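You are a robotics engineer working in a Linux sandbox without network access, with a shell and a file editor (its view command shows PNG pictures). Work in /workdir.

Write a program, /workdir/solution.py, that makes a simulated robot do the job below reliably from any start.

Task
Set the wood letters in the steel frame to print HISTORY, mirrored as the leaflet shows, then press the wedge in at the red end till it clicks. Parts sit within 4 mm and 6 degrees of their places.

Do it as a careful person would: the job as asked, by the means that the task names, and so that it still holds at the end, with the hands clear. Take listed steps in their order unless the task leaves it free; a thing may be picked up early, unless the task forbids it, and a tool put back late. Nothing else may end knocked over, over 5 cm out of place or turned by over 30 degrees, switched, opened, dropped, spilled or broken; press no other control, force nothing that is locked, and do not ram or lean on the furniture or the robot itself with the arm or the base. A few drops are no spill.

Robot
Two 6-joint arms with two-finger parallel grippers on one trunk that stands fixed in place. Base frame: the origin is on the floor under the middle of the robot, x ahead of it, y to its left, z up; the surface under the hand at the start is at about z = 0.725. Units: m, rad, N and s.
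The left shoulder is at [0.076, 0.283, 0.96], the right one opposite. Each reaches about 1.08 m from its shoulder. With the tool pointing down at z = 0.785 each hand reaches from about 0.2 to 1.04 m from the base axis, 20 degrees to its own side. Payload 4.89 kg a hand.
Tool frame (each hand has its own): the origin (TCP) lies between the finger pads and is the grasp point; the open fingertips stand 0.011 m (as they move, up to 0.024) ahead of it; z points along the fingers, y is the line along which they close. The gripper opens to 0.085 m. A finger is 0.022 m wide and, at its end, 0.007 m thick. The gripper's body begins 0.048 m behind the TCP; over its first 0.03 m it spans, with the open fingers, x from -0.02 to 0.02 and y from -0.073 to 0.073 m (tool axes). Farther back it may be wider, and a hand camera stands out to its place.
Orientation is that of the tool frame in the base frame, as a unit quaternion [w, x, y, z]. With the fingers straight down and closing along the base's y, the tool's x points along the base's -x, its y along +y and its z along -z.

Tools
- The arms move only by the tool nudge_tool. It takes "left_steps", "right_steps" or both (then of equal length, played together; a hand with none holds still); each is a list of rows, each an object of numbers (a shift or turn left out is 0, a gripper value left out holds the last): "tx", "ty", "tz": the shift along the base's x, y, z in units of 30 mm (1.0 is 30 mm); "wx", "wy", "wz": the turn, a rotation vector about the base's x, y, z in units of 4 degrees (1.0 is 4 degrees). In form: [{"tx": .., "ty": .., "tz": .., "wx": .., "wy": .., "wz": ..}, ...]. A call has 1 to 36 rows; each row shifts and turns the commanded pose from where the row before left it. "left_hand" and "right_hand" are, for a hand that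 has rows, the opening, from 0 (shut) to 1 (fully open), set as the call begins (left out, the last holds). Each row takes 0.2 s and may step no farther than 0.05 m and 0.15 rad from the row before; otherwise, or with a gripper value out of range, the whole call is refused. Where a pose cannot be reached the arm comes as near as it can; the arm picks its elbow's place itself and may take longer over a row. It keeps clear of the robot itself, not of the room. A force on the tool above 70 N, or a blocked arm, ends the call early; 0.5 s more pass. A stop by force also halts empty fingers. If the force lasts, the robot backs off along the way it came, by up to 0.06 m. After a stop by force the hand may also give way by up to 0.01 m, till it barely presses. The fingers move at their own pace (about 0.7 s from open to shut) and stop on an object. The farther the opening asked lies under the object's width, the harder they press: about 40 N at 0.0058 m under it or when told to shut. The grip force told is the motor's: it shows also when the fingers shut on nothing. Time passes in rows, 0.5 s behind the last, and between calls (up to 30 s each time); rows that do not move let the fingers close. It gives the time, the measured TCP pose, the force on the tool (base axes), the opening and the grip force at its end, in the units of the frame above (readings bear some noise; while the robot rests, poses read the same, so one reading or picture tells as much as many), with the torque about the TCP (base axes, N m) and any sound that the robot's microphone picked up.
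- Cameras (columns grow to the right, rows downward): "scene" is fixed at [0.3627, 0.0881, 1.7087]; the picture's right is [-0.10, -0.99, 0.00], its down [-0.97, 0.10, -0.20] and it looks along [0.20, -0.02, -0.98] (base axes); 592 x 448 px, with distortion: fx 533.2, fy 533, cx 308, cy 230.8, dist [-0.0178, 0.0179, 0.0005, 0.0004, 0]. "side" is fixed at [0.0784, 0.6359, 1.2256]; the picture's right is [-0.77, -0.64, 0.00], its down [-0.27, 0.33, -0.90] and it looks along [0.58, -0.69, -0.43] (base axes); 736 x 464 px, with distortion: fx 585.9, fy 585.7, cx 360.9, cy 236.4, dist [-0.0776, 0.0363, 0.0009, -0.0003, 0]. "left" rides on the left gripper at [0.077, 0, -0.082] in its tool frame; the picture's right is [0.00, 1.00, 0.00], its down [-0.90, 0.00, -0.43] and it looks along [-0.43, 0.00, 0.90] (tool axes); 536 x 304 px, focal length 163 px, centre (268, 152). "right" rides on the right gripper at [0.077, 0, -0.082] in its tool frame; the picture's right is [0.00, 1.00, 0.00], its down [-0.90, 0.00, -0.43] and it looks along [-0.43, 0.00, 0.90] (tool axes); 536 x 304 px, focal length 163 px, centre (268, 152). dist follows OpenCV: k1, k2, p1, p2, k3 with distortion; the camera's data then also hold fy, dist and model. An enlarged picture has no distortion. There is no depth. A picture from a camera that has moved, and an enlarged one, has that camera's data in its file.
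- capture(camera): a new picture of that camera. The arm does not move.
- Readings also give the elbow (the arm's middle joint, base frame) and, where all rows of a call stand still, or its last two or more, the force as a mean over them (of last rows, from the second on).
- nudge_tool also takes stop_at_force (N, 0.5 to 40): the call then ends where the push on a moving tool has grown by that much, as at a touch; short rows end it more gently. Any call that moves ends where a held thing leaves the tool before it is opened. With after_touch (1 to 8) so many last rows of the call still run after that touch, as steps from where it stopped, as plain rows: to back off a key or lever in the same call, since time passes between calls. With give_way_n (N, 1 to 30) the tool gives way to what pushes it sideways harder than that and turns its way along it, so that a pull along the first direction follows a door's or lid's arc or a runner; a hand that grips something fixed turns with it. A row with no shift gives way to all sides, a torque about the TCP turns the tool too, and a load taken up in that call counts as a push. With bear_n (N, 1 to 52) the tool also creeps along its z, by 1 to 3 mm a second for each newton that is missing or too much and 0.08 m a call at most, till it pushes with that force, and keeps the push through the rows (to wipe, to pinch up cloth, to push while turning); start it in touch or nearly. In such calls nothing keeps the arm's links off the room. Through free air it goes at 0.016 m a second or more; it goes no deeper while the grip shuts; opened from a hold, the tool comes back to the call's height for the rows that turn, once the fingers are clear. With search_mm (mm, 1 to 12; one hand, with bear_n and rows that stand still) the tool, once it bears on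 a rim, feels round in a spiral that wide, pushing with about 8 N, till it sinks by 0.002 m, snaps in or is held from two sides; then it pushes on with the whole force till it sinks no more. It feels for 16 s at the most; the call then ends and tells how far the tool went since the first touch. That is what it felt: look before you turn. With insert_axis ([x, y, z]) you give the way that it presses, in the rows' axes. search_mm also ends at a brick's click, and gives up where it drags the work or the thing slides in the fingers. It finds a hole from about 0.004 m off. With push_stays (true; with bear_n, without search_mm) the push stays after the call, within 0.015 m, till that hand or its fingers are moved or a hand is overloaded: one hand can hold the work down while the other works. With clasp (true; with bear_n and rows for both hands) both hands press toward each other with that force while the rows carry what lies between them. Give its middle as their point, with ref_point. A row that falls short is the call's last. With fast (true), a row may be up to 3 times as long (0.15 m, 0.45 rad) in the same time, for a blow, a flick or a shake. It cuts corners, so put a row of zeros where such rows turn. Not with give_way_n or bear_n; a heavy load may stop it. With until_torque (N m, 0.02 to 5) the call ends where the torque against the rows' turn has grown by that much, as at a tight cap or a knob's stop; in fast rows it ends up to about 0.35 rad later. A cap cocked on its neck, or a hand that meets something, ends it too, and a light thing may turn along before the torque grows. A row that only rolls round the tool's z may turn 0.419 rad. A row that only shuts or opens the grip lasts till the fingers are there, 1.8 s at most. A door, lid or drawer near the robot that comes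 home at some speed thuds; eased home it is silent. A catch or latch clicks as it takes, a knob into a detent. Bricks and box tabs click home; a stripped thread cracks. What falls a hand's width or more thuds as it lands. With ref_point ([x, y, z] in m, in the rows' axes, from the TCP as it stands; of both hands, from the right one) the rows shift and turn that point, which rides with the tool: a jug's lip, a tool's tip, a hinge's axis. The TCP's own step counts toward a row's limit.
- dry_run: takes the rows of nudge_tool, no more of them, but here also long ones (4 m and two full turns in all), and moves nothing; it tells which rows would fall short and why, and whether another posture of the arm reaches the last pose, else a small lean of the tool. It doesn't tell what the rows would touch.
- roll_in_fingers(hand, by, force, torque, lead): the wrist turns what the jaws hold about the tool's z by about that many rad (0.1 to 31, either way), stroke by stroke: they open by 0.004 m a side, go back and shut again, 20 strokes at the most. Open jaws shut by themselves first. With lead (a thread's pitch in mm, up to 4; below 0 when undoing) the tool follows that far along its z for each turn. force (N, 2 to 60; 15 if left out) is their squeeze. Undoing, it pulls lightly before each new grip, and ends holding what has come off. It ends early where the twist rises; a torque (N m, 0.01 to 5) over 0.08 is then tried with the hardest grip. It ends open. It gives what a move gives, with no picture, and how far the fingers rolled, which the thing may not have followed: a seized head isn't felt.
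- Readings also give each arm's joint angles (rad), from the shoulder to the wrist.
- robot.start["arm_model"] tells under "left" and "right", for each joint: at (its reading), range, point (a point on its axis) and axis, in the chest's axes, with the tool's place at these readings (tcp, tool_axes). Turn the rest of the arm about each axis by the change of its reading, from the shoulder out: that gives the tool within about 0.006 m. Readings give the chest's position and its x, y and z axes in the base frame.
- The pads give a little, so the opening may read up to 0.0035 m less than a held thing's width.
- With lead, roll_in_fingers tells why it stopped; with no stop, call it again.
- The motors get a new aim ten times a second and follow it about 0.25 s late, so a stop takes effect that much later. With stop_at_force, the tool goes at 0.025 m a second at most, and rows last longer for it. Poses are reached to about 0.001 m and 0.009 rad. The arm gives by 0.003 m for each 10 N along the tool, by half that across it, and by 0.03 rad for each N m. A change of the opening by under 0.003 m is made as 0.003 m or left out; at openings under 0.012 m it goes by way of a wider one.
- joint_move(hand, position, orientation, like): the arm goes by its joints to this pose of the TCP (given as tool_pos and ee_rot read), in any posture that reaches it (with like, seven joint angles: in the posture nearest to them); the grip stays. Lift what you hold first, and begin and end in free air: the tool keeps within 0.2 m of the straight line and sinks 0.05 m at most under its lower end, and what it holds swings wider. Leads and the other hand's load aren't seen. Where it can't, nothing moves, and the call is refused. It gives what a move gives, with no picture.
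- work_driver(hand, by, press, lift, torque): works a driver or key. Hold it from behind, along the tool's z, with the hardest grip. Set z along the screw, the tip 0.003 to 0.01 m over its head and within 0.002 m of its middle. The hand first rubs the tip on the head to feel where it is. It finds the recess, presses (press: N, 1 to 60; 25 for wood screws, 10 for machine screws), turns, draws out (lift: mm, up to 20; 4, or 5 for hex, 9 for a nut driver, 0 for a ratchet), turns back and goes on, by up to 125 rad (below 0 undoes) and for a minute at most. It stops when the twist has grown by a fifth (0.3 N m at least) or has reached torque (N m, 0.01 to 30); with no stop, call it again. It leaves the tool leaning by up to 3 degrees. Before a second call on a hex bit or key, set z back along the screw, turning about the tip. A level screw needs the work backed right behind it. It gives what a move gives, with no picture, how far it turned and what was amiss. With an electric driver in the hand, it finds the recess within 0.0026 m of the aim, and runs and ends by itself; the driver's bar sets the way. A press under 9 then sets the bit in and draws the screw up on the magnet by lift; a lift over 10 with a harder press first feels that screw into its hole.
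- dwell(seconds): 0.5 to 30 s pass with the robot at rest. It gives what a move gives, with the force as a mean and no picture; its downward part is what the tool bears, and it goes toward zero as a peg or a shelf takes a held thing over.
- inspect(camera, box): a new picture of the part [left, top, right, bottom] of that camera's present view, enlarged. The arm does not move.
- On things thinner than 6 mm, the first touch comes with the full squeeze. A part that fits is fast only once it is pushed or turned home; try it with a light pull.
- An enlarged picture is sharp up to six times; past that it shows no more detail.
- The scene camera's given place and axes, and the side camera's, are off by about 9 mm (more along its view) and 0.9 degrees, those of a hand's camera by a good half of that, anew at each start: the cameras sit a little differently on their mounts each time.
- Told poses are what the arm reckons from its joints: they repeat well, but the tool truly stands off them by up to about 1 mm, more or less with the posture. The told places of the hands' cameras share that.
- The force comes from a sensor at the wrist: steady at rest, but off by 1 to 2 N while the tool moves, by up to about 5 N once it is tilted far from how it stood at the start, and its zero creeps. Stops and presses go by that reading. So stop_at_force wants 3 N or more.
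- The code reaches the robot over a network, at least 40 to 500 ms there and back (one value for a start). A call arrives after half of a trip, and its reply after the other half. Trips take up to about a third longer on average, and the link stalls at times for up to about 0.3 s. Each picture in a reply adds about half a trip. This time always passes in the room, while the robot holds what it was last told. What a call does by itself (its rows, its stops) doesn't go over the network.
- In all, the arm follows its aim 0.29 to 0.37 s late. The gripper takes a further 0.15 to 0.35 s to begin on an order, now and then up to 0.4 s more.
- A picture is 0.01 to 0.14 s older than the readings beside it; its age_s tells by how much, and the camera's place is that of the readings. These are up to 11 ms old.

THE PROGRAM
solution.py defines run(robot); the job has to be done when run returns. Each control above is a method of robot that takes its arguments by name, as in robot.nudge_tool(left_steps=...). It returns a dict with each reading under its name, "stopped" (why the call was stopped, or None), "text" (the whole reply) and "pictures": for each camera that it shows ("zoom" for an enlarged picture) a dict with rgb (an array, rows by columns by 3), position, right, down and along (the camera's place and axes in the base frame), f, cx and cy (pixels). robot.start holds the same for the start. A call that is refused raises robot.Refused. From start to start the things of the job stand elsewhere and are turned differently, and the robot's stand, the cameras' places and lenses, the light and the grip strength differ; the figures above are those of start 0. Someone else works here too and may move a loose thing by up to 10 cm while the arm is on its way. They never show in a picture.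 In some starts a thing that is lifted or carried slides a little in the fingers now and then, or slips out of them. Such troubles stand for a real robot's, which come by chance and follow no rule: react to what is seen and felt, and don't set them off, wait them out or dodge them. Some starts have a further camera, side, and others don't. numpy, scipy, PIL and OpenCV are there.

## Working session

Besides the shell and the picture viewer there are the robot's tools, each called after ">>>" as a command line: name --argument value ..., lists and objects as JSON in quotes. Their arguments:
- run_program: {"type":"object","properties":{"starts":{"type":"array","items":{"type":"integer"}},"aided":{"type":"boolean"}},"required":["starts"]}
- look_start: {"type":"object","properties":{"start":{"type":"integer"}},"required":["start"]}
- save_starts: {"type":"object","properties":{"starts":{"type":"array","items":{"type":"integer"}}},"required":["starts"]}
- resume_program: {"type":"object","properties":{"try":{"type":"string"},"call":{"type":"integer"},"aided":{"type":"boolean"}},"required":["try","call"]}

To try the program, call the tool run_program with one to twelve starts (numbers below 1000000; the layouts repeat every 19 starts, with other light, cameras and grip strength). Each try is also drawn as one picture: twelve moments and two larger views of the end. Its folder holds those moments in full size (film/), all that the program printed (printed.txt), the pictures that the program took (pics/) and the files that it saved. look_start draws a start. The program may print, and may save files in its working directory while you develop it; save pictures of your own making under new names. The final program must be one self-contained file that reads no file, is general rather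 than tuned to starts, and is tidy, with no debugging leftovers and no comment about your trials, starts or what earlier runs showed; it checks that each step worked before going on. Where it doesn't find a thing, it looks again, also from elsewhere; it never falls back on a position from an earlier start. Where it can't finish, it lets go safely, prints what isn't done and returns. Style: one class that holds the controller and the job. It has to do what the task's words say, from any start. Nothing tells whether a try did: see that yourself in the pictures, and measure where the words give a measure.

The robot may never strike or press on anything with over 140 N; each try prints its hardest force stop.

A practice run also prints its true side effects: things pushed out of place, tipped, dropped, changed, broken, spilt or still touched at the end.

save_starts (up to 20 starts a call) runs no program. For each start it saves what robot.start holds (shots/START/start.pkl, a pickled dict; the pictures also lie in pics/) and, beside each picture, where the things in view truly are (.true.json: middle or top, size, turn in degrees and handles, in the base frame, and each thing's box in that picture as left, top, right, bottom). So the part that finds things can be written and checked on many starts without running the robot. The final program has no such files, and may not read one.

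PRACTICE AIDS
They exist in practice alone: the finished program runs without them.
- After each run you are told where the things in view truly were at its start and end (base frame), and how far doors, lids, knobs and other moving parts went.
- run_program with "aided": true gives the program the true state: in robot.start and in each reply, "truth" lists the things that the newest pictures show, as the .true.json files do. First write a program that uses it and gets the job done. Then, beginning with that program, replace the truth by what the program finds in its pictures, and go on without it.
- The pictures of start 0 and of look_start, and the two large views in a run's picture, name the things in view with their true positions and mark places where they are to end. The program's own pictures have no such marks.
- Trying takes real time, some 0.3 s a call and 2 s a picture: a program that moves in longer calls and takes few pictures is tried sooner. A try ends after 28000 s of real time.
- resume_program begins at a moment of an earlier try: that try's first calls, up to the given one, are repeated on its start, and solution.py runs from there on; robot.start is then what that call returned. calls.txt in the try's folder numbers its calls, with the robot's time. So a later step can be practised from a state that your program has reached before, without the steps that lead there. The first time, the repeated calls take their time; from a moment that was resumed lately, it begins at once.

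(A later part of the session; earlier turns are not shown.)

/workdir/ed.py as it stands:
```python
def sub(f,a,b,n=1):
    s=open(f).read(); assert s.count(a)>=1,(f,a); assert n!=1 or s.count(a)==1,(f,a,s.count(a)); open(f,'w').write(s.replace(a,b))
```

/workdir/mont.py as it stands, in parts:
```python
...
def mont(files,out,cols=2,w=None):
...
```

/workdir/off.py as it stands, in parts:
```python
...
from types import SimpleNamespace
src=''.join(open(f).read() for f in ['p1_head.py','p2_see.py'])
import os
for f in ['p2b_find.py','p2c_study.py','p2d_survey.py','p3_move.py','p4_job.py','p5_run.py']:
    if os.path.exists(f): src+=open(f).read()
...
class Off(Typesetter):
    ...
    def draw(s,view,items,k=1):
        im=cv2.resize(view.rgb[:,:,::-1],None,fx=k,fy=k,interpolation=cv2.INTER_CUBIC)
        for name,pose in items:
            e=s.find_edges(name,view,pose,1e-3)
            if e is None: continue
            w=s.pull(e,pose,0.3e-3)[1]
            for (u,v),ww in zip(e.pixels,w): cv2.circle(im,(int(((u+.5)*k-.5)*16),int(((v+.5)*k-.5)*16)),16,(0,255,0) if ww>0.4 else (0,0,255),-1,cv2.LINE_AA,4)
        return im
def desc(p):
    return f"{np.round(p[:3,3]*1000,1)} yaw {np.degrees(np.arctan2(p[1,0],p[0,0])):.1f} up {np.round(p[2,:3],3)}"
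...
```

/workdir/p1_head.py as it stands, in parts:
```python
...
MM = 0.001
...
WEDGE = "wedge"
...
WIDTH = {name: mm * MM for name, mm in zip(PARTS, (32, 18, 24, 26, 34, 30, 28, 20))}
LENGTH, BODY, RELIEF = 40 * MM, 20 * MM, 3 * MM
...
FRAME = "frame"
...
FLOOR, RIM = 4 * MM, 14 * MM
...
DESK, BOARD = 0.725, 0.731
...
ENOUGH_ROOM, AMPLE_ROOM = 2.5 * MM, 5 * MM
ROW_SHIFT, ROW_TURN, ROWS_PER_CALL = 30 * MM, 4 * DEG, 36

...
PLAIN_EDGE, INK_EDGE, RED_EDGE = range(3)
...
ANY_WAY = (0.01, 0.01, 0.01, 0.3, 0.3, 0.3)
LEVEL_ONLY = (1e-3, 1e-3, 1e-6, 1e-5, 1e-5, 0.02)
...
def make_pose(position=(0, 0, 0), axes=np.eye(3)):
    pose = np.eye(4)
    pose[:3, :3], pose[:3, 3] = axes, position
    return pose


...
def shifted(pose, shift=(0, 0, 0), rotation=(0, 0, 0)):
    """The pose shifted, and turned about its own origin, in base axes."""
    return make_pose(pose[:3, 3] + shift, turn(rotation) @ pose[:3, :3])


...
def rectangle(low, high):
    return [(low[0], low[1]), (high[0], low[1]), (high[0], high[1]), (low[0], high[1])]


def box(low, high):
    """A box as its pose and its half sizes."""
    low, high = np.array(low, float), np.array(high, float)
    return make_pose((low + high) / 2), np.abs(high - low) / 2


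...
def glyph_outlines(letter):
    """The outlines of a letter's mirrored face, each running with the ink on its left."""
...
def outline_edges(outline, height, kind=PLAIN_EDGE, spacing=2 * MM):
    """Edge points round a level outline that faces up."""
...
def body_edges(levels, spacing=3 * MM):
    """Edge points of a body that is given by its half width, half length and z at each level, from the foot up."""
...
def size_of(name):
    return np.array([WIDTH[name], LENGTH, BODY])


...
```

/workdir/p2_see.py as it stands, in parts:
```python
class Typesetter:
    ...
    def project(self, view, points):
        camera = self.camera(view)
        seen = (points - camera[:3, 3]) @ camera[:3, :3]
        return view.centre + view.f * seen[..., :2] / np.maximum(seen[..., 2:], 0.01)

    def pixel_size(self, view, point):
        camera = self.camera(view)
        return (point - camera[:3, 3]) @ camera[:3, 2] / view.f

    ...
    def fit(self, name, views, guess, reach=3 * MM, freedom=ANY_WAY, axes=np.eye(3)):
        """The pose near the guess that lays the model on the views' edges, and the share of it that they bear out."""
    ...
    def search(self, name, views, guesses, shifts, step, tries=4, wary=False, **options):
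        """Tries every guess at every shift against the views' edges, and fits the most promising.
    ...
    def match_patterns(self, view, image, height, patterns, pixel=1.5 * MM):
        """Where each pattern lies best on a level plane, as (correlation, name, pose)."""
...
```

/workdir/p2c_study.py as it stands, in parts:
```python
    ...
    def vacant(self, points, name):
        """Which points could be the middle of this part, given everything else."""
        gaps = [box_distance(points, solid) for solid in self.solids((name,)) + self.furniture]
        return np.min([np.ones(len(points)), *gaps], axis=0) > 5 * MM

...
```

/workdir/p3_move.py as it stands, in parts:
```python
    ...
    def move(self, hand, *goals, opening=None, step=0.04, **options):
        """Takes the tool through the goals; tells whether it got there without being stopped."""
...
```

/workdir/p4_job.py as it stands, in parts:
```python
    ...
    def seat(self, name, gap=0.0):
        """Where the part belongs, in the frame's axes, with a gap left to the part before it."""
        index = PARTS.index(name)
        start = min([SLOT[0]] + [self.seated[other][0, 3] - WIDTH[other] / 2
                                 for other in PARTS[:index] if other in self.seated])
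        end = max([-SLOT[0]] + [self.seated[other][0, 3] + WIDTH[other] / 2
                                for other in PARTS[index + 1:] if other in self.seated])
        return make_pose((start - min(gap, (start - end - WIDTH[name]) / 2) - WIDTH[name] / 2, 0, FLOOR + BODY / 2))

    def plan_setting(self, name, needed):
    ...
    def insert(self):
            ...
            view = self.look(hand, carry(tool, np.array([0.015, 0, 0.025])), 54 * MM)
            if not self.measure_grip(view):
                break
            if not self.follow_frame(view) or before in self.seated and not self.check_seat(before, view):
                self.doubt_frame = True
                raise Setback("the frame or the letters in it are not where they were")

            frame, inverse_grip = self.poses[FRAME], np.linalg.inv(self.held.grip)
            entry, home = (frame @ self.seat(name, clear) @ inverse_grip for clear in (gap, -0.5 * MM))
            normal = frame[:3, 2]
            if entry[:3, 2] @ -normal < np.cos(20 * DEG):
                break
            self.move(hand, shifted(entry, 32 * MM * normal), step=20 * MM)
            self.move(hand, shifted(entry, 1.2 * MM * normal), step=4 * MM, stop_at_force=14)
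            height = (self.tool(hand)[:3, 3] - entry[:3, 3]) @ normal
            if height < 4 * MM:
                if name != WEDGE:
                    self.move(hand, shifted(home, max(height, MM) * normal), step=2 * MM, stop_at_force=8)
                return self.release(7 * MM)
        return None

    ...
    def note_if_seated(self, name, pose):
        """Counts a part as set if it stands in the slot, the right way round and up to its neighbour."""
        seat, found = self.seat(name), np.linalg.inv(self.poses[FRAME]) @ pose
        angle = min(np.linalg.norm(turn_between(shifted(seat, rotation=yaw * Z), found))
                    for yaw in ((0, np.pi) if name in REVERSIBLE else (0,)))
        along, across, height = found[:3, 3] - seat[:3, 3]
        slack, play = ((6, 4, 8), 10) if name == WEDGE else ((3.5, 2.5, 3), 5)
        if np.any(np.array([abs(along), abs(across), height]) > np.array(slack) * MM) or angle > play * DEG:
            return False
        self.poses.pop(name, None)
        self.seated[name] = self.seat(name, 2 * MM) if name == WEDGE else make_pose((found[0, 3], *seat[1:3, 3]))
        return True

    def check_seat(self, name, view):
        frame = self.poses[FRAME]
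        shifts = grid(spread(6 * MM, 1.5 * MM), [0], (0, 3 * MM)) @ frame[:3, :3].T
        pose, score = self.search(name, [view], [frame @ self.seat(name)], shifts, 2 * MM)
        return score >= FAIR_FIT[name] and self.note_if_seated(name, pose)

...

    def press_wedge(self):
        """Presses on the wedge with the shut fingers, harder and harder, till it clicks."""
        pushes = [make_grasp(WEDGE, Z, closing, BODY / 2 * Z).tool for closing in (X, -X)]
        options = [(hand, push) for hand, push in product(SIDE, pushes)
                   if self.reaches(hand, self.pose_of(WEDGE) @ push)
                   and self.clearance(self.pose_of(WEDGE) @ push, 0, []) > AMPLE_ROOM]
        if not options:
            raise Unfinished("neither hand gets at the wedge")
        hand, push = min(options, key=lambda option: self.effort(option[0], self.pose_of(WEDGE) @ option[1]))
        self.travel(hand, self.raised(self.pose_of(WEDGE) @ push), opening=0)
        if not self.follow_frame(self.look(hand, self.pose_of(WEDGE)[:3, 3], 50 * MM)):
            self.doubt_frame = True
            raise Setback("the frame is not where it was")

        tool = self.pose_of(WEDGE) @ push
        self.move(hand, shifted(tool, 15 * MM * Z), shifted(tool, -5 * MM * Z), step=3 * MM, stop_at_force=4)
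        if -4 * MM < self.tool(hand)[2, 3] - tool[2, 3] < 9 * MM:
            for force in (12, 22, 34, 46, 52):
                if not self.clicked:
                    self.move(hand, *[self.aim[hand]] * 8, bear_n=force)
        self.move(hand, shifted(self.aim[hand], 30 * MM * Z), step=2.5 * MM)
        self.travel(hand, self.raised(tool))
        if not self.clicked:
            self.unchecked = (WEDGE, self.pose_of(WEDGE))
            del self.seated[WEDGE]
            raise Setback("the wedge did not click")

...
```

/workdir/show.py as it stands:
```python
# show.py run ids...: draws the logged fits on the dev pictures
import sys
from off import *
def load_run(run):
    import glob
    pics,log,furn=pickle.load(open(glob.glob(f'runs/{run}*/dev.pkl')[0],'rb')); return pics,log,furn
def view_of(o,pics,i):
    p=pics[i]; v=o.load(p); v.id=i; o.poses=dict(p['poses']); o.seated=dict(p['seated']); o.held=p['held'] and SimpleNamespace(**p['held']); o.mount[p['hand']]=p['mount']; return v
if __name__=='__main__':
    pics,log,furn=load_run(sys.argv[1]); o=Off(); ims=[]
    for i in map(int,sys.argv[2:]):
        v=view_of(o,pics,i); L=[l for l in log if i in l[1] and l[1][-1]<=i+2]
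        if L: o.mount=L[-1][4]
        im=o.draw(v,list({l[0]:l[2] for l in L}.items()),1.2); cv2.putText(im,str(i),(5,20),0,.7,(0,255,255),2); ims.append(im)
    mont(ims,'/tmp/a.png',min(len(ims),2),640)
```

```bash
cd /workdir && sed -n '322,327p' runs/012_start37/calls.txt | cut -c1-150; sed -n '170,173p' runs/012_start21/calls.txt | cut -c1-150; cat > solution.py <<'E'
import numpy as np
def run(robot):
    def go(shift,**k):
        rows=[dict(tx=shift[0]/30/4,ty=shift[1]/30/4,tz=shift[2]/30/4)]*4+[dict(tx=0)]*4
        r=robot.nudge_tool(left_steps=rows,**k)
        print(np.round(shift,1),k,np.round(np.array(r['left_tool_pos'])*1000,1),r['left_ft_force'],r['stopped'],'SNAP' if 'heard' in r['text'] else '')
        return r
    red=np.array([-1,0,0.])
    r=go((0,0,0),bear_n=12)
    r=go(red*2,bear_n=12)
    for f in (20,28,36,44,52):
        F=np.array(r['left_ft_force'])*(1,1,0)
        r=go(0.15*(F+4*red),bear_n=f)
        if 'heard' in r['text']: break
    r=robot.nudge_tool(left_steps=[dict(tz=1/3)]*4); print(np.round(np.array(r['left_tool_pos'])*1000,1),r['left_ft_force'],r['stopped'],'heard' in r['text'])
E
```

```text
322 673.4 s nudge_tool
323 673.6 s inspect
324 677.3 s nudge_tool
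325 679.7 s nudge_tool
326 682.2 s nudge_tool
327 684.6 s nudge_tool
170 354.8 s inspect
171 358.8 s nudge_tool
172 361.4 s nudge_tool
173 363.9 s nudge_tool
```

>>> resume_program --try "012_start37" --call 324

```text
start 37: the program ran to its end; ended at 696 s after 8 calls; force stops 1, the hardest at 70 N; side effects: wj type wedge is still touched; picture: runs/013_start37/film.png
truly, at the start (base frame, m): steel type frame middle [0.507, 0.049, 0.738], turned 2.0 degrees; wood letter h middle [0.564, 0.174, 0.743], turned -4.0 degrees; wood letter i middle [0.518, -0.18, 0.743], turned -90.0 degrees; wood letter s middle [0.6, -0.25, 0.743], turned -95.0 degrees; wood letter t middle [0.677, 0.145, 0.737], turned 68.0 degrees; wood letter o middle [0.6, 0.246, 0.743], turned 0.0 degrees; wood letter r middle [0.518, 0.247, 0.743], turned 90.0 degrees; wood letter y middle [0.602, -0.182, 0.743], turned 180.0 degrees; red locking wedge middle [0.477, -0.305, 0.735], turned -105.0 degrees; blue folder middle [0.865, -0.439, 0.986], turned -89.0 degrees; stack of papers middle [0.865, -0.436, 0.973], turned -90.0 degrees; black folder middle [0.867, -0.434, 0.96], turned -90.0 degrees; stack of papers middle [0.865, -0.436, 0.947], turned -91.0 degrees; black folder middle [0.865, -0.435, 0.933], turned -91.0 degrees; stack of papers middle [0.863, -0.437, 0.885], turned -90.0 degrees; stack of papers middle [0.866, -0.438, 0.875], turned -91.0 degrees
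truly, at the end (base frame, m): steel type frame middle [0.508, 0.048, 0.738], turned 2.0 degrees; wood letter h middle [0.607, 0.051, 0.747], turned 2.0 degrees; wood letter i middle [0.582, 0.05, 0.747], turned -178.0 degrees; wood letter s middle [0.561, 0.05, 0.747], turned -178.0 degrees; wood letter t middle [0.536, 0.049, 0.747], turned 2.0 degrees; wood letter o middle [0.506, 0.048, 0.747], turned 2.0 degrees; wood letter r middle [0.474, 0.046, 0.747], turned 2.0 degrees; wood letter y middle [0.445, 0.045, 0.746], turned 2.0 degrees; red locking wedge middle [0.419, 0.045, 0.745], turned -178.0 degrees; wood type board middle [0.56, 0.0, 0.728], turned -90.0 degrees; in tray middle [0.57, -0.462, 0.747], turned -90.0 degrees; wood type leaflet middle [0.845, -0.079, 0.858], turned -92.0 degrees; pocket diary middle [0.72, 0.374, 0.733], turned -81.0 degrees
truly, parts that move: disc player play key slides from 0 (shut) to 2 (open) mm: -0 at the start, -0 to -0 on the way, -0 at the end; disc player lid turns from 0 (shut) to 75 (open) degrees: -0 at the start, -0 to -0 on the way, -0 at the end
[0 0 0] {'bear_n': 12} [420.   44.8 778.7] [-2.4, 1.2, 11.3] None 
[-2.  0.  0.] {'bear_n': 12} [419.3  44.5 777. ] [-0.7, 0.7, 10.9] None 
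[-0.7  0.1  0. ] {'bear_n': 20} [418.9  44.5 776.3] [-1.3, 4.7, 20.7] None 
[-0.8  0.7  0. ] {'bear_n': 28} [418.9  44.5 776.3] [-1.9, 1.9, 27.5] None 
[-0.9  0.3  0. ] {'bear_n': 36} [418.8  44.5 776.2] [-1.6, 1.6, 37.2] None 
[-0.8  0.2  0. ] {'bear_n': 44} [418.7  44.5 776.1] [-0.7, 0.9, 44.5] None 
[-0.7  0.1  0. ] {'bear_n': 52} [418.6  44.4 776.1] [0.7, 2.8, 51.8] None 
[418.2  44.7 779.4] [-4.9, 2.7, 10.6] stopped in row 3 (left hand): the force on the tool passed its limit at 70 N (the readings are from after the stop); the commanded pose is now the measured one True
```

```bash
cd /workdir && cat > xp.py <<'E'
import numpy as np
def mk(robot,hand='left'):
    def go(shift,n=4,z=4,w=(0,0,0),**k):
        rows=[dict(tx=shift[0]/30/n,ty=shift[1]/30/n,tz=shift[2]/30/n,wx=w[0]/4/n,wy=w[1]/4/n,wz=w[2]/4/n)]*n+[dict(tx=0)]*z
        r=robot.nudge_tool(**{hand+'_steps':rows},**k)
        print(np.round(shift,1),k,np.round(np.array(r[hand+'_tool_pos'])*1000,1),r[hand+'_ft_force'],r[hand+'_wrist_torque'],(r['stopped'] or '')[:70],'SNAP' if 'heard' in r['text'] else '')
        return r
    return go
E
cat xp.py > solution.py; cat >> solution.py <<'E'
def run(robot):
    go=mk(robot)
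    r=go((0,0,0),bear_n=12)
    r=go((-2,0,0),bear_n=12)
    for f in (20,36,52,44,36,28,20,14,10,6,3):
        F=np.array(r['left_ft_force'])*(1,1,0)
        r=go(0.15*F,bear_n=f)
        if 'heard' in r['text']: break
    go((0,0,30))
E
```

```text
(no output)
```

>>> resume_program --try "012_start37" --call 324

```text
start 37: the program ran to its end; ended at 712 s after 14 calls; force stops 0; side effects: none; picture: runs/014_start37/film.png
truly, at the start (base frame, m): steel type frame middle [0.507, 0.049, 0.738], turned 2.0 degrees; wood letter h middle [0.564, 0.174, 0.743], turned -4.0 degrees; wood letter i middle [0.518, -0.18, 0.743], turned -90.0 degrees; wood letter s middle [0.6, -0.25, 0.743], turned -95.0 degrees; wood letter t middle [0.677, 0.145, 0.737], turned 68.0 degrees; wood letter o middle [0.6, 0.246, 0.743], turned 0.0 degrees; wood letter r middle [0.518, 0.247, 0.743], turned 90.0 degrees; wood letter y middle [0.602, -0.182, 0.743], turned 180.0 degrees; red locking wedge middle [0.477, -0.305, 0.735], turned -105.0 degrees; blue folder middle [0.865, -0.439, 0.986], turned -89.0 degrees; stack of papers middle [0.865, -0.436, 0.973], turned -90.0 degrees; black folder middle [0.867, -0.434, 0.96], turned -90.0 degrees; stack of papers middle [0.865, -0.436, 0.947], turned -91.0 degrees; black folder middle [0.865, -0.435, 0.933], turned -91.0 degrees; stack of papers middle [0.863, -0.437, 0.885], turned -90.0 degrees; stack of papers middle [0.866, -0.438, 0.875], turned -91.0 degrees
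truly, at the end (base frame, m): steel type frame middle [0.507, 0.048, 0.738], turned 2.0 degrees; wood letter h middle [0.606, 0.051, 0.747], turned 2.0 degrees; wood letter i middle [0.581, 0.05, 0.747], turned -178.0 degrees; wood letter s middle [0.56, 0.05, 0.747], turned -178.0 degrees; wood letter t middle [0.535, 0.049, 0.747], turned 2.0 degrees; wood letter o middle [0.505, 0.048, 0.747], turned 2.0 degrees; wood letter r middle [0.473, 0.046, 0.747], turned 2.0 degrees; wood letter y middle [0.444, 0.046, 0.747], turned 2.0 degrees; red locking wedge middle [0.42, 0.046, 0.745], turned -178.0 degrees; wood type board middle [0.56, 0.0, 0.728], turned -90.0 degrees; in tray middle [0.57, -0.462, 0.747], turned -90.0 degrees; wood type leaflet middle [0.845, -0.079, 0.858], turned -92.0 degrees
[0 0 0] {'bear_n': 12} [420.   44.8 778.7] [-2.4, 1.2, 11.3] [0.03, 0.04, 0.04]  
[-2  0  0] {'bear_n': 12} [419.3  44.5 777. ] [-0.7, 0.7, 10.9] [-0.02, 0.05, 0.06]  
[-0.1  0.1  0. ] {'bear_n': 20} [419.   44.5 776.4] [-2.5, 2.4, 20.7] [-0.01, 0.06, 0.04]  
[-0.4  0.4  0. ] {'bear_n': 36} [419.   44.4 776.2] [-5.9, 4.6, 36.1] [0.07, 0.07, 0.04]  
[-0.9  0.7  0. ] {'bear_n': 52} [419.1  44.3 776.1] [-6.9, 5.3, 50.9] [0.12, 0.09, 0.03]  
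[-1.   0.8  0. ] {'bear_n': 44} [419.   44.3 776.1] [-0.8, 0.8, 44.5] [0.09, 0.02, 0.0]  
[-0.1  0.1  0. ] {'bear_n': 36} [418.9  44.4 776.2] [0.7, -0.3, 36.8] [0.04, -0.04, -0.01]  
[ 0.1 -0.   0. ] {'bear_n': 28} [418.9  44.4 776.3] [3.0, -2.2, 26.0] [0.03, -0.09, 0.02]  
[ 0.4 -0.3  0. ] {'bear_n': 20} [418.9  44.4 776.3] [1.6, -1.0, 21.9] [-0.01, -0.06, 0.02]  
[ 0.2 -0.2  0. ] {'bear_n': 14} [418.7  44.5 776.4] [3.2, -2.0, 14.0] [-0.01, -0.04, 0.0]  
[ 0.5 -0.3  0. ] {'bear_n': 10} [418.7  44.6 776.6] [2.0, -0.7, 9.6] [-0.06, -0.01, -0.03]  
[ 0.3 -0.1  0. ] {'bear_n': 6} [419.3  44.7 779.6] [3.2, -2.0, 6.0] [0.01, -0.04, -0.06]  
[ 0.5 -0.3  0. ] {'bear_n': 3} [418.2  45.2 779.6] [1.6, -1.0, 2.6] [-0.04, 0.0, -0.03]  
[ 0  0 30] {} [417.8  45.9 808.4] [-0.1, 0.1, 0.1] [-0.04, -0.04, -0.01]
```

```bash
cd /workdir && cat xp.py > solution.py; cat >> solution.py <<'E'
def run(robot):
    go=mk(robot)
    r=go((0,0,0),bear_n=5)
    for k in range(5): r=go((-1,0,0),bear_n=5)
    for f in (12,20,28,36,44,52):
        F=np.array(r['left_ft_force'])*(1,1,0)
        r=go(0.15*F+np.array((-.6,0,0)),bear_n=f)
        if 'heard' in r['text']: break
    go((0,0,30))
E
```

```text
(no output)
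```

>>> resume_program --try "012_start37" --call 324

```text
start 37: the program ran to its end; ended at 702 s after 10 calls; force stops 0; side effects: none; picture: runs/015_start37/film.png
truly, at the start (base frame, m): steel type frame middle [0.507, 0.049, 0.738], turned 2.0 degrees; wood letter h middle [0.564, 0.174, 0.743], turned -4.0 degrees; wood letter i middle [0.518, -0.18, 0.743], turned -90.0 degrees; wood letter s middle [0.6, -0.25, 0.743], turned -95.0 degrees; wood letter t middle [0.677, 0.145, 0.737], turned 68.0 degrees; wood letter o middle [0.6, 0.246, 0.743], turned 0.0 degrees; wood letter r middle [0.518, 0.247, 0.743], turned 90.0 degrees; wood letter y middle [0.602, -0.182, 0.743], turned 180.0 degrees; red locking wedge middle [0.477, -0.305, 0.735], turned -105.0 degrees; blue folder middle [0.865, -0.439, 0.986], turned -89.0 degrees; stack of papers middle [0.865, -0.436, 0.973], turned -90.0 degrees; black folder middle [0.867, -0.434, 0.96], turned -90.0 degrees; stack of papers middle [0.865, -0.436, 0.947], turned -91.0 degrees; black folder middle [0.865, -0.435, 0.933], turned -91.0 degrees; stack of papers middle [0.863, -0.437, 0.885], turned -90.0 degrees; stack of papers middle [0.866, -0.438, 0.875], turned -91.0 degrees
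truly, at the end (base frame, m): steel type frame middle [0.507, 0.048, 0.738], turned 2.0 degrees; wood letter h middle [0.606, 0.051, 0.747], turned 2.0 degrees; wood letter i middle [0.581, 0.05, 0.747], turned -178.0 degrees; wood letter s middle [0.56, 0.05, 0.747], turned -178.0 degrees; wood letter t middle [0.535, 0.049, 0.747], turned 2.0 degrees; wood letter o middle [0.505, 0.048, 0.747], turned 2.0 degrees; wood letter r middle [0.474, 0.046, 0.747], turned 2.0 degrees; wood letter y middle [0.445, 0.045, 0.747], turned 2.0 degrees; red locking wedge middle [0.418, 0.045, 0.745], turned -178.0 degrees; wood type board middle [0.56, 0.0, 0.728], turned -90.0 degrees; in tray middle [0.57, -0.462, 0.747], turned -90.0 degrees; wood type leaflet middle [0.845, -0.079, 0.858], turned -92.0 degrees
[0 0 0] {'bear_n': 5} [420.5  44.8 779.5] [-0.4, 0.5, 5.0] [0.02, 0.02, 0.02]  
[-1  0  0] {'bear_n': 5} [420.5  44.8 779.5] [-0.3, 0.4, 5.3] [0.02, 0.02, 0.02]  
[-1  0  0] {'bear_n': 5} [420.2  44.6 779.6] [2.0, 1.2, 5.4] [0.04, -0.07, 0.03]  
[-1  0  0] {'bear_n': 5} [419.1  44.7 780. ] [2.5, -0.1, 5.1] [0.05, -0.07, -0.01]  
[-1  0  0] {'bear_n': 5} [417.9  44.6 781. ] [1.6, 0.0, 4.2] [-0.07, 0.02, -0.01]  
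[-1  0  0] {'bear_n': 5} [417.5  44.6 781. ] [1.7, -0.1, 4.2] [-0.05, 0.04, 0.0]  
[-0.3 -0.   0. ] {'bear_n': 12} [416.9  44.3 778.1] [0.0, 0.8, 10.5] [-0.09, 0.1, -0.02]  
[-0.6  0.1  0. ] {'bear_n': 20} [417.4  44.4 777.1] [-2.0, 1.8, 20.0] [0.06, 0.09, 0.0]  
[-0.9  0.3  0. ] {'bear_n': 28} [416.6  44.4 776.3] [-0.7, 3.7, 28.0] [0.08, 0.0, 0.04]  SNAP
[ 0  0 30] {} [414.7  45.3 795.1] [0.9, 0.1, -0.4] [-0.03, 0.1, -0.01]
```

```bash
cd /workdir
python - <<'E'
from ed import sub
sub('p4_job.py','''        """Where the part belongs, in the frame's axes, with a gap left to the part before it."""''',
'''        """Where the part belongs, in the frame's axes, with a gap left to what it is set against.

        A letter is set against the one before it. The wedge locks only against the wall at the red end.
        """''')
sub('p4_job.py','''        return make_pose((start - min(gap, (start - end - WIDTH[name]) / 2) - WIDTH[name] / 2, 0, FLOOR + BODY / 2))
''','''        offset = min(gap, (start - end - WIDTH[name]) / 2) + WIDTH[name] / 2
        return make_pose((end + offset if name == WEDGE else start - offset, 0, FLOOR + BODY / 2))
''')
sub('p4_job.py','for clear in (gap, -0.5 * MM))','for clear in (gap, -MM))')
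sub('p4_job.py','''                if name != WEDGE:
                    self.move(hand, shifted(home, max(height, MM) * normal), step=2 * MM, stop_at_force=8)
''','''                self.move(hand, shifted(home, max(height, MM) * normal), step=MM, stop_at_force=8)
''')
sub('p4_job.py','''        self.seated[name] = self.seat(name, 2 * MM) if name == WEDGE else make_pose((found[0, 3], *seat[1:3, 3]))''',
'''        self.seated[name] = seat if name == WEDGE else make_pose((found[0, 3], *seat[1:3, 3]))''')
sub('p4_job.py','''        pose, score = self.search(name, [view], [frame @ self.seat(name)], shifts, 2 * MM)
''','''        freedom = LEVEL_ONLY if name == WEDGE else ANY_WAY      # too little of the wedge shows to tell its tilt
        pose, score = self.search(name, [view], [frame @ self.seat(name)], shifts, 2 * MM, freedom=freedom)
''')
sub('p4_job.py','''            for force in (12, 22, 34, 46, 52):
                if not self.clicked:
                    self.move(hand, *[self.aim[hand]] * 8, bear_n=force)
''','''            self.bear_down(hand)
''')
sub('p4_job.py','''    def press_wedge(self):
        """Presses on the wedge with the shut fingers, harder and harder, till it clicks."""
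''','''    def bear_down(self, hand):
        """Presses harder and harder till the wedge clicks; failing that, drags it to the red end and tries again."""
        redward = -self.poses[FRAME][:3, 0]
        for drag in (0.5 * MM, 5 * MM):
            self.move(hand, *[self.aim[hand]] * 8, bear_n=5)
            self.move(hand, shifted(self.aim[hand], drag * redward), step=0.4 * MM, bear_n=5)
            for force in (12, 20, 28, 36, 44, 52):
                if self.clicked or self.reading["stopped"]:
                    return
                # The arm bends under the push, which would shove the wedge sideways.
                side_load = np.array(self.reading[f"{hand}_ft_force"]) * (1, 1, 0)
                goal = shifted(self.aim[hand], SIDE_GIVE * (side_load + 0.12 * force * redward))
                self.move(hand, *[goal] * 8, bear_n=force)

    def press_wedge(self):
        """Sets the shut fingers on the wedge and presses it in."""
''')
sub('p1_head.py','''ROW_SHIFT,''','''SIDE_GIVE = 0.17 * MM           # per newton across the tool
ROW_SHIFT,''')
E
python show.py 012_start36 2 3 35 36 37 32
```

```text
(no output)
```

View /tmp/a.png

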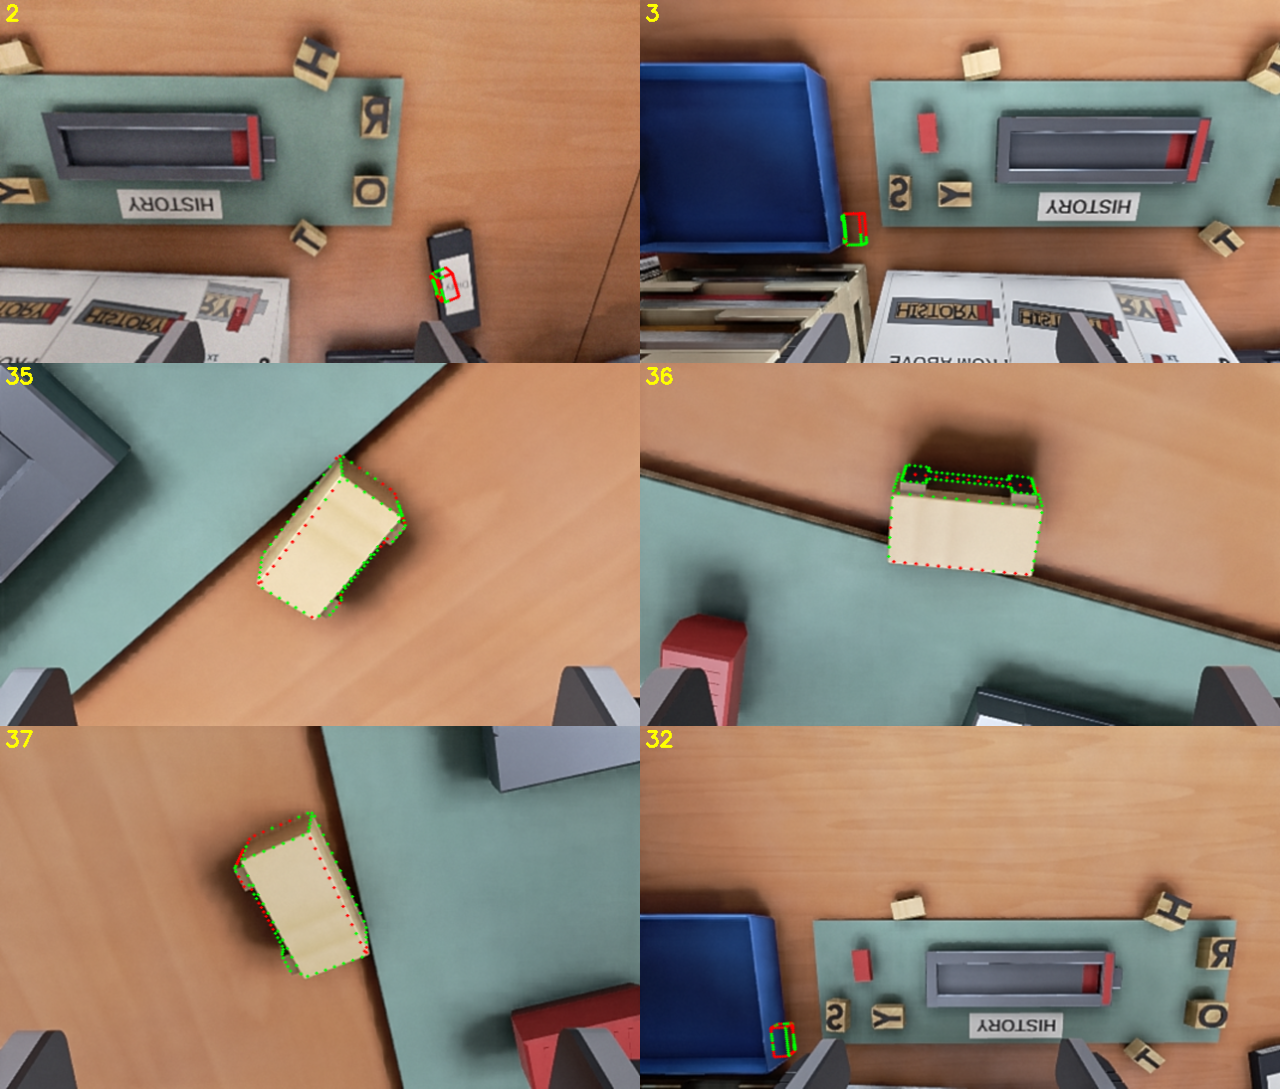

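```bash
cd /workdir && cat > l1.py <<'E'
from show import *
def letter_model(name,p):
    half=size_of(name)/2; c,h,g,tc=np.array(p)*MM
    levels=[half*(1,1,-1)+(g-c,g-c,-g),half*(1,1,-1)+(g,g,h),half+(g,g,0)]
    rows=body_edges(levels)
    for outline in glyph_outlines(name): rows+=outline_edges(outline,BODY/2+RELIEF+tc,INK_EDGE,1.5*MM)
    rows=np.array(rows)
    return SimpleNamespace(points=rows[:, :3], along=rows[:, 3:6], face=rows[:, 6:9], other_face=rows[:, 9:12],kind=rows[:, 12].astype(int), solids=[box(-half, half + RELIEF * Z)], cores=[box((.3*MM+c)*np.array((1,1,0))+.3*MM*Z-half, half - (.3*MM+c)*np.array((1,1,0))-.3*MM*Z)])
G=[('012_start36',(35,36,37),'I'),('012_start36',(78,79,80),'I'),('011',(34,35,36),'O'),('011',(4,5,6,7,8),'S'),('011',(9,10,11,12,13),'T'),('011',(38,),'H'),('011',(55,),'T'),('011',(61,),'R')]
D=[]
for run,ids,name in G:
    pics,log,furn=load_run(run); o=Off(); V=[view_of(o,pics,i) for i in ids]; o.held=None; o.poses={}; o.mount={h:m.copy() for h,m in log[-1][4].items()}
    L=[l for l in log if l[1]==list(ids) and l[0]==name]; D.append((o,V,name,max(L,key=lambda l:l[3])[2]))
def total(p):
    s=[]
    for o,V,name,q in D:
        o.models[name]=letter_model(name,p); s.append(o.fit(name,V,q,reach=2*MM)[1])
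    return np.mean(s),s
for p in [(0.01,0.01,0,0),(1,1,0,0),(1.2,1.2,0,0),(1.5,1.5,0,0),(1,1.5,0,0),(1,2,0,0),(1.5,2,0,0),(1.5,3,0,0),(1,3,0,0),(2,2,0,0),(1.2,1.2,.1,0),(1.5,1.5,.1,0),(1.5,1.5,.15,0.15)]:
    t=total(p); print(p,round(t[0],3),np.round(t[1],2))
E
python l1.py
```

```text
(0.01, 0.01, 0, 0) 0.701 [0.57 0.56 0.82 0.79 0.85 0.67 0.7  0.65]
(1, 1, 0, 0) 0.676 [0.51 0.52 0.79 0.76 0.83 0.66 0.71 0.64]
(1.2, 1.2, 0, 0) 0.672 [0.51 0.52 0.78 0.76 0.82 0.65 0.7  0.63]
(1.5, 1.5, 0, 0) 0.664 [0.49 0.51 0.78 0.75 0.82 0.64 0.7  0.62]
(1, 1.5, 0, 0) 0.664 [0.5  0.51 0.78 0.75 0.82 0.64 0.7  0.62]
(1, 2, 0, 0) 0.65 [0.49 0.5  0.77 0.74 0.8  0.62 0.67 0.61]
(1.5, 2, 0, 0) 0.652 [0.49 0.5  0.77 0.75 0.81 0.62 0.67 0.61]
(1.5, 3, 0, 0) 0.643 [0.49 0.5  0.77 0.75 0.81 0.61 0.63 0.6 ]
(1, 3, 0, 0) 0.639 [0.49 0.5  0.75 0.75 0.81 0.59 0.64 0.59]
(2, 2, 0, 0) 0.652 [0.49 0.5  0.77 0.75 0.81 0.62 0.67 0.61]
(1.2, 1.2, 0.1, 0) 0.68 [0.51 0.53 0.8  0.77 0.83 0.67 0.7  0.64]
(1.5, 1.5, 0.1, 0) 0.672 [0.5  0.52 0.79 0.76 0.82 0.65 0.7  0.63]
(1.5, 1.5, 0.15, 0.15) 0.679 [0.52 0.52 0.8  0.76 0.82 0.67 0.7  0.64]
```

```bash
cd /workdir && cat > l2.py <<'E'
from show import *
pics,log,furn=load_run('012_start36'); o=Off(); ims=[]
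for ids in ((35,36,37),):
    V=[view_of(o,pics,i) for i in ids]; o.mount={h:m.copy() for h,m in log[-1][4].items()}
    q=max([l for l in log if l[1]==list(ids)],key=lambda l:l[3])[2]
    for v in V:
        im=o.draw(v,[('I',q)],4); u=(o.project(v,q[:3,3])+.5)*4; r=int(4*0.028/o.pixel_size(v,q[:3,3]))
        ims.append(cv2.resize(cv2.getRectSubPix(im,(2*r,2*r),tuple(u)),(600,600),interpolation=cv2.INTER_AREA))
    for v in V: r=o.fit('I',[v],q); print(desc(r[0]),r[1])
mont(ims,'/tmp/a.png',3,600)
E
python l2.py; grep mount runs/012_start36/log.txt
```

```text
[ 460.9 -152.6  733.2] yaw -69.8 up [1.    0.022 0.003] 0.6106938609072927
[ 460.8 -152.8  731.9] yaw 165.5 up [ 1.    -0.012 -0.025] 0.5793686955413745
[ 461.1 -150.2  738.3] yaw -63.1 up [0.999 0.041 0.011] 0.6268622494910873
    mount right [ 1.9 -0.8  3.1] [-0.08  0.5  -0.71] misfit 0.135
    mount left [ 4.2 -2.5  6.3] [-0.06  0.02 -0.15] misfit 0.132
```

View /tmp/a.png

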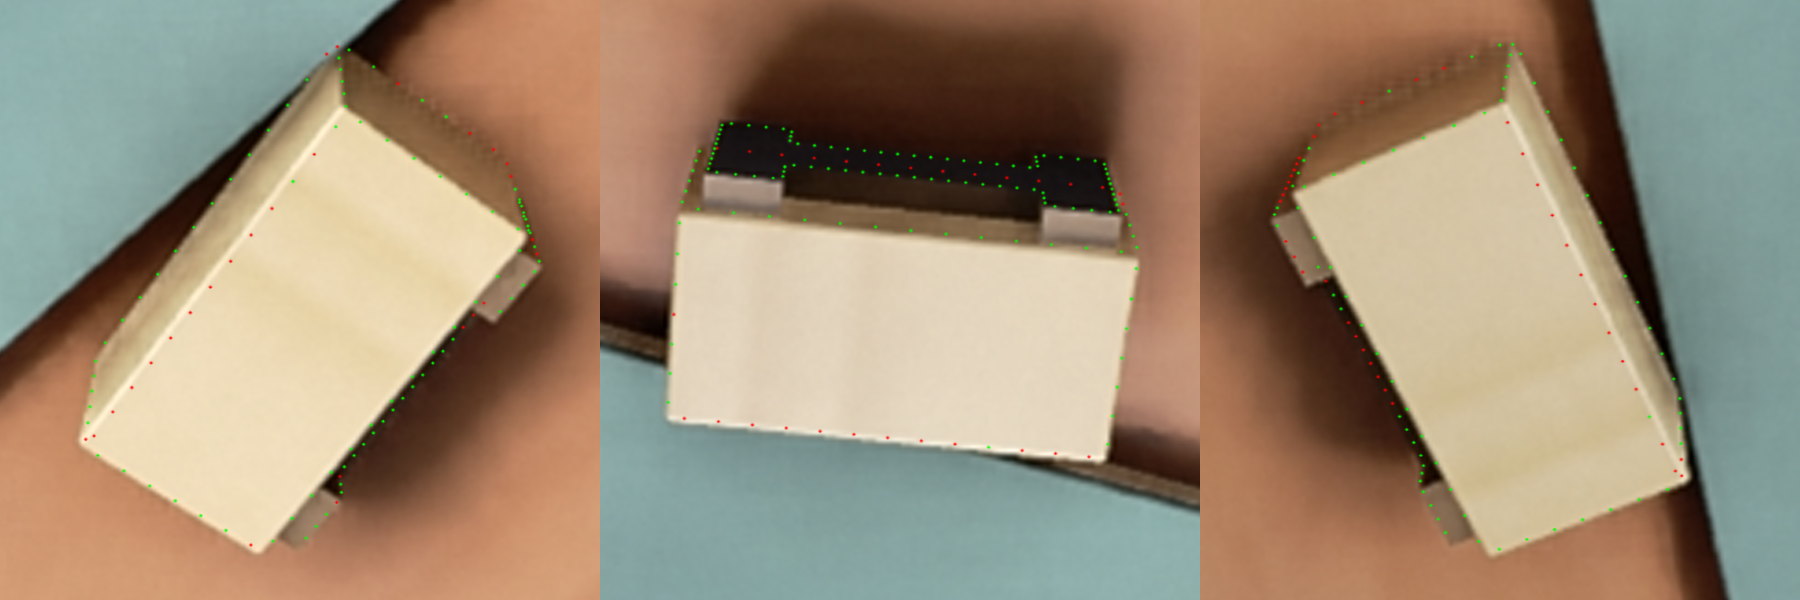

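```bash
cd /workdir && sed -i 's/c,h,g,tc=np.array(p)\*MM/c,h,g,tc=np.array(p)*MM; c=1e-5/; s/levels=\[.*/levels=[half*(1,1,-1)+(g,g,-g-h),half+(g,g,p[0]*MM)]/; s/^for p in \[.*/for p in [(0,0,0,0),(0,.3,0,0),(0,.5,0,0),(0,.3,.1,0),(0,.3,.15,0),(0,.3,.2,0),(0,.5,.15,0),(0,.7,.15,0),(0,.3,.15,.15),(0,.3,.15,-.15),(.15,.3,.15,0),(-.15,.3,.15,0)]:/' l1.py && python l1.py
```

```text
(0, 0, 0, 0) 0.702 [0.58 0.56 0.82 0.79 0.85 0.67 0.7  0.65]
(0, 0.3, 0, 0) 0.709 [0.61 0.6  0.82 0.79 0.85 0.67 0.69 0.64]
(0, 0.5, 0, 0) 0.711 [0.64 0.61 0.82 0.79 0.84 0.66 0.69 0.64]
(0, 0.3, 0.1, 0) 0.716 [0.64 0.61 0.83 0.79 0.84 0.68 0.68 0.65]
(0, 0.3, 0.15, 0) 0.716 [0.65 0.63 0.82 0.79 0.82 0.68 0.69 0.65]
(0, 0.3, 0.2, 0) 0.712 [0.65 0.63 0.82 0.78 0.8  0.69 0.68 0.65]
(0, 0.5, 0.15, 0) 0.714 [0.66 0.63 0.82 0.78 0.82 0.68 0.68 0.65]
(0, 0.7, 0.15, 0) 0.71 [0.65 0.63 0.81 0.78 0.82 0.67 0.68 0.64]
(0, 0.3, 0.15, 0.15) 0.718 [0.65 0.64 0.82 0.78 0.82 0.69 0.69 0.65]
(0, 0.3, 0.15, -0.15) 0.708 [0.62 0.6  0.82 0.79 0.82 0.68 0.68 0.65]
(0.15, 0.3, 0.15, 0) 0.709 [0.64 0.62 0.82 0.79 0.82 0.68 0.67 0.64]
(-0.15, 0.3, 0.15, 0) 0.719 [0.65 0.63 0.83 0.79 0.82 0.69 0.69 0.66]
```

```bash
cd /workdir && cat > l3.py <<'E'
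from show import *
pics,log,furn=load_run('012_start36'); o=Off(); o.furniture=furn
fin=pics[-1]['poses']; print(list(fin))
for i in (2,3,31,32,41,42,65,66):
    v=view_of(o,pics,i); o.poses=dict(pics[40]['poses']); o.mount={h:m.copy() for h,m in log[-1][4].items()}
    half=np.array([12,19])*MM
    for mix in ((1,-1/3,-1/3),(1,-1,-1)):
      t=time.time()
      M=o.match_patterns(v,v.colour@np.array(mix,np.float32),BOARD+BODY,{'I':([rectangle(-half,half)],-half-9*MM,half+9*MM)})
      M.sort(key=lambda m:-m[0]); out=[]
      for s,n,p in M:
        c=p[:3,3]-10*MM*Z
        if o.vacant(c[None],'I')[0] and all(np.linalg.norm(c-d)>.025 for _,d in out): out.append((s,c))
      print(i,[(round(s,2),*np.round(c[:2]*1000).astype(int).tolist()) for s,c in out[:4]],round(time.time()-t,1))
E
python l3.py
```

```text
['frame', 'H', 'R', 'T', 'Y', 'O', 'S', 'wedge']
2 [(0.73, 691, 361), (0.7, 614, -51), (0.7, 614, 51), (0.61, 490, -88)] 1.3
2 [(0.73, 691, 361), (0.65, 490, -82), (0.64, 614, 53), (0.64, 613, -49)] 1.2
3 [(0.78, 464, -157), (0.69, 616, -69), (0.68, 614, 33), (0.63, 678, -279)] 1.3
3 [(0.78, 464, -157), (0.65, 493, -88), (0.64, 678, -279), (0.64, 490, 59)] 1.3
31 [(0.75, 459, -149), (0.71, 611, 47), (0.7, 610, -54), (0.63, 485, -88)] 1.2
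31 [(0.73, 459, -149), (0.67, 611, 48), (0.66, 485, 4), (0.66, 485, -82)] 1.3
32 [(0.72, 463, -152), (0.71, 614, -61), (0.69, 681, 343), (0.67, 613, 41)] 1.3
32 [(0.71, 463, -152), (0.7, 681, 343), (0.66, 490, -88), (0.66, 667, -215)] 1.3
41 [(0.74, 691, 364), (0.7, 614, -45), (0.67, 616, 57), (0.6, 491, 7)] 1.3
41 [(0.74, 691, 364), (0.65, 491, 19), (0.64, 622, 266), (0.64, 614, -45)] 1.3
42 [(0.68, 614, -76), (0.66, 614, 26), (0.51, 577, -227)] 1.2
42 [(0.6, 614, -76), (0.6, 624, -271), (0.53, 668, -290)] 1.3
65 [(0.76, 689, 362), (0.7, 613, 56), (0.7, 611, -46), (0.63, 488, -82)] 1.3
65 [(0.76, 689, 362), (0.67, 487, 76), (0.66, 488, 1), (0.65, 611, 56)] 1.2
66 [(0.7, 613, -70), (0.69, 461, -156), (0.69, 611, 32), (0.66, 695, -66)] 1.2
66 [(0.69, 461, -156), (0.66, 695, -66), (0.66, 488, -86), (0.65, 487, 46)] 1.3
```

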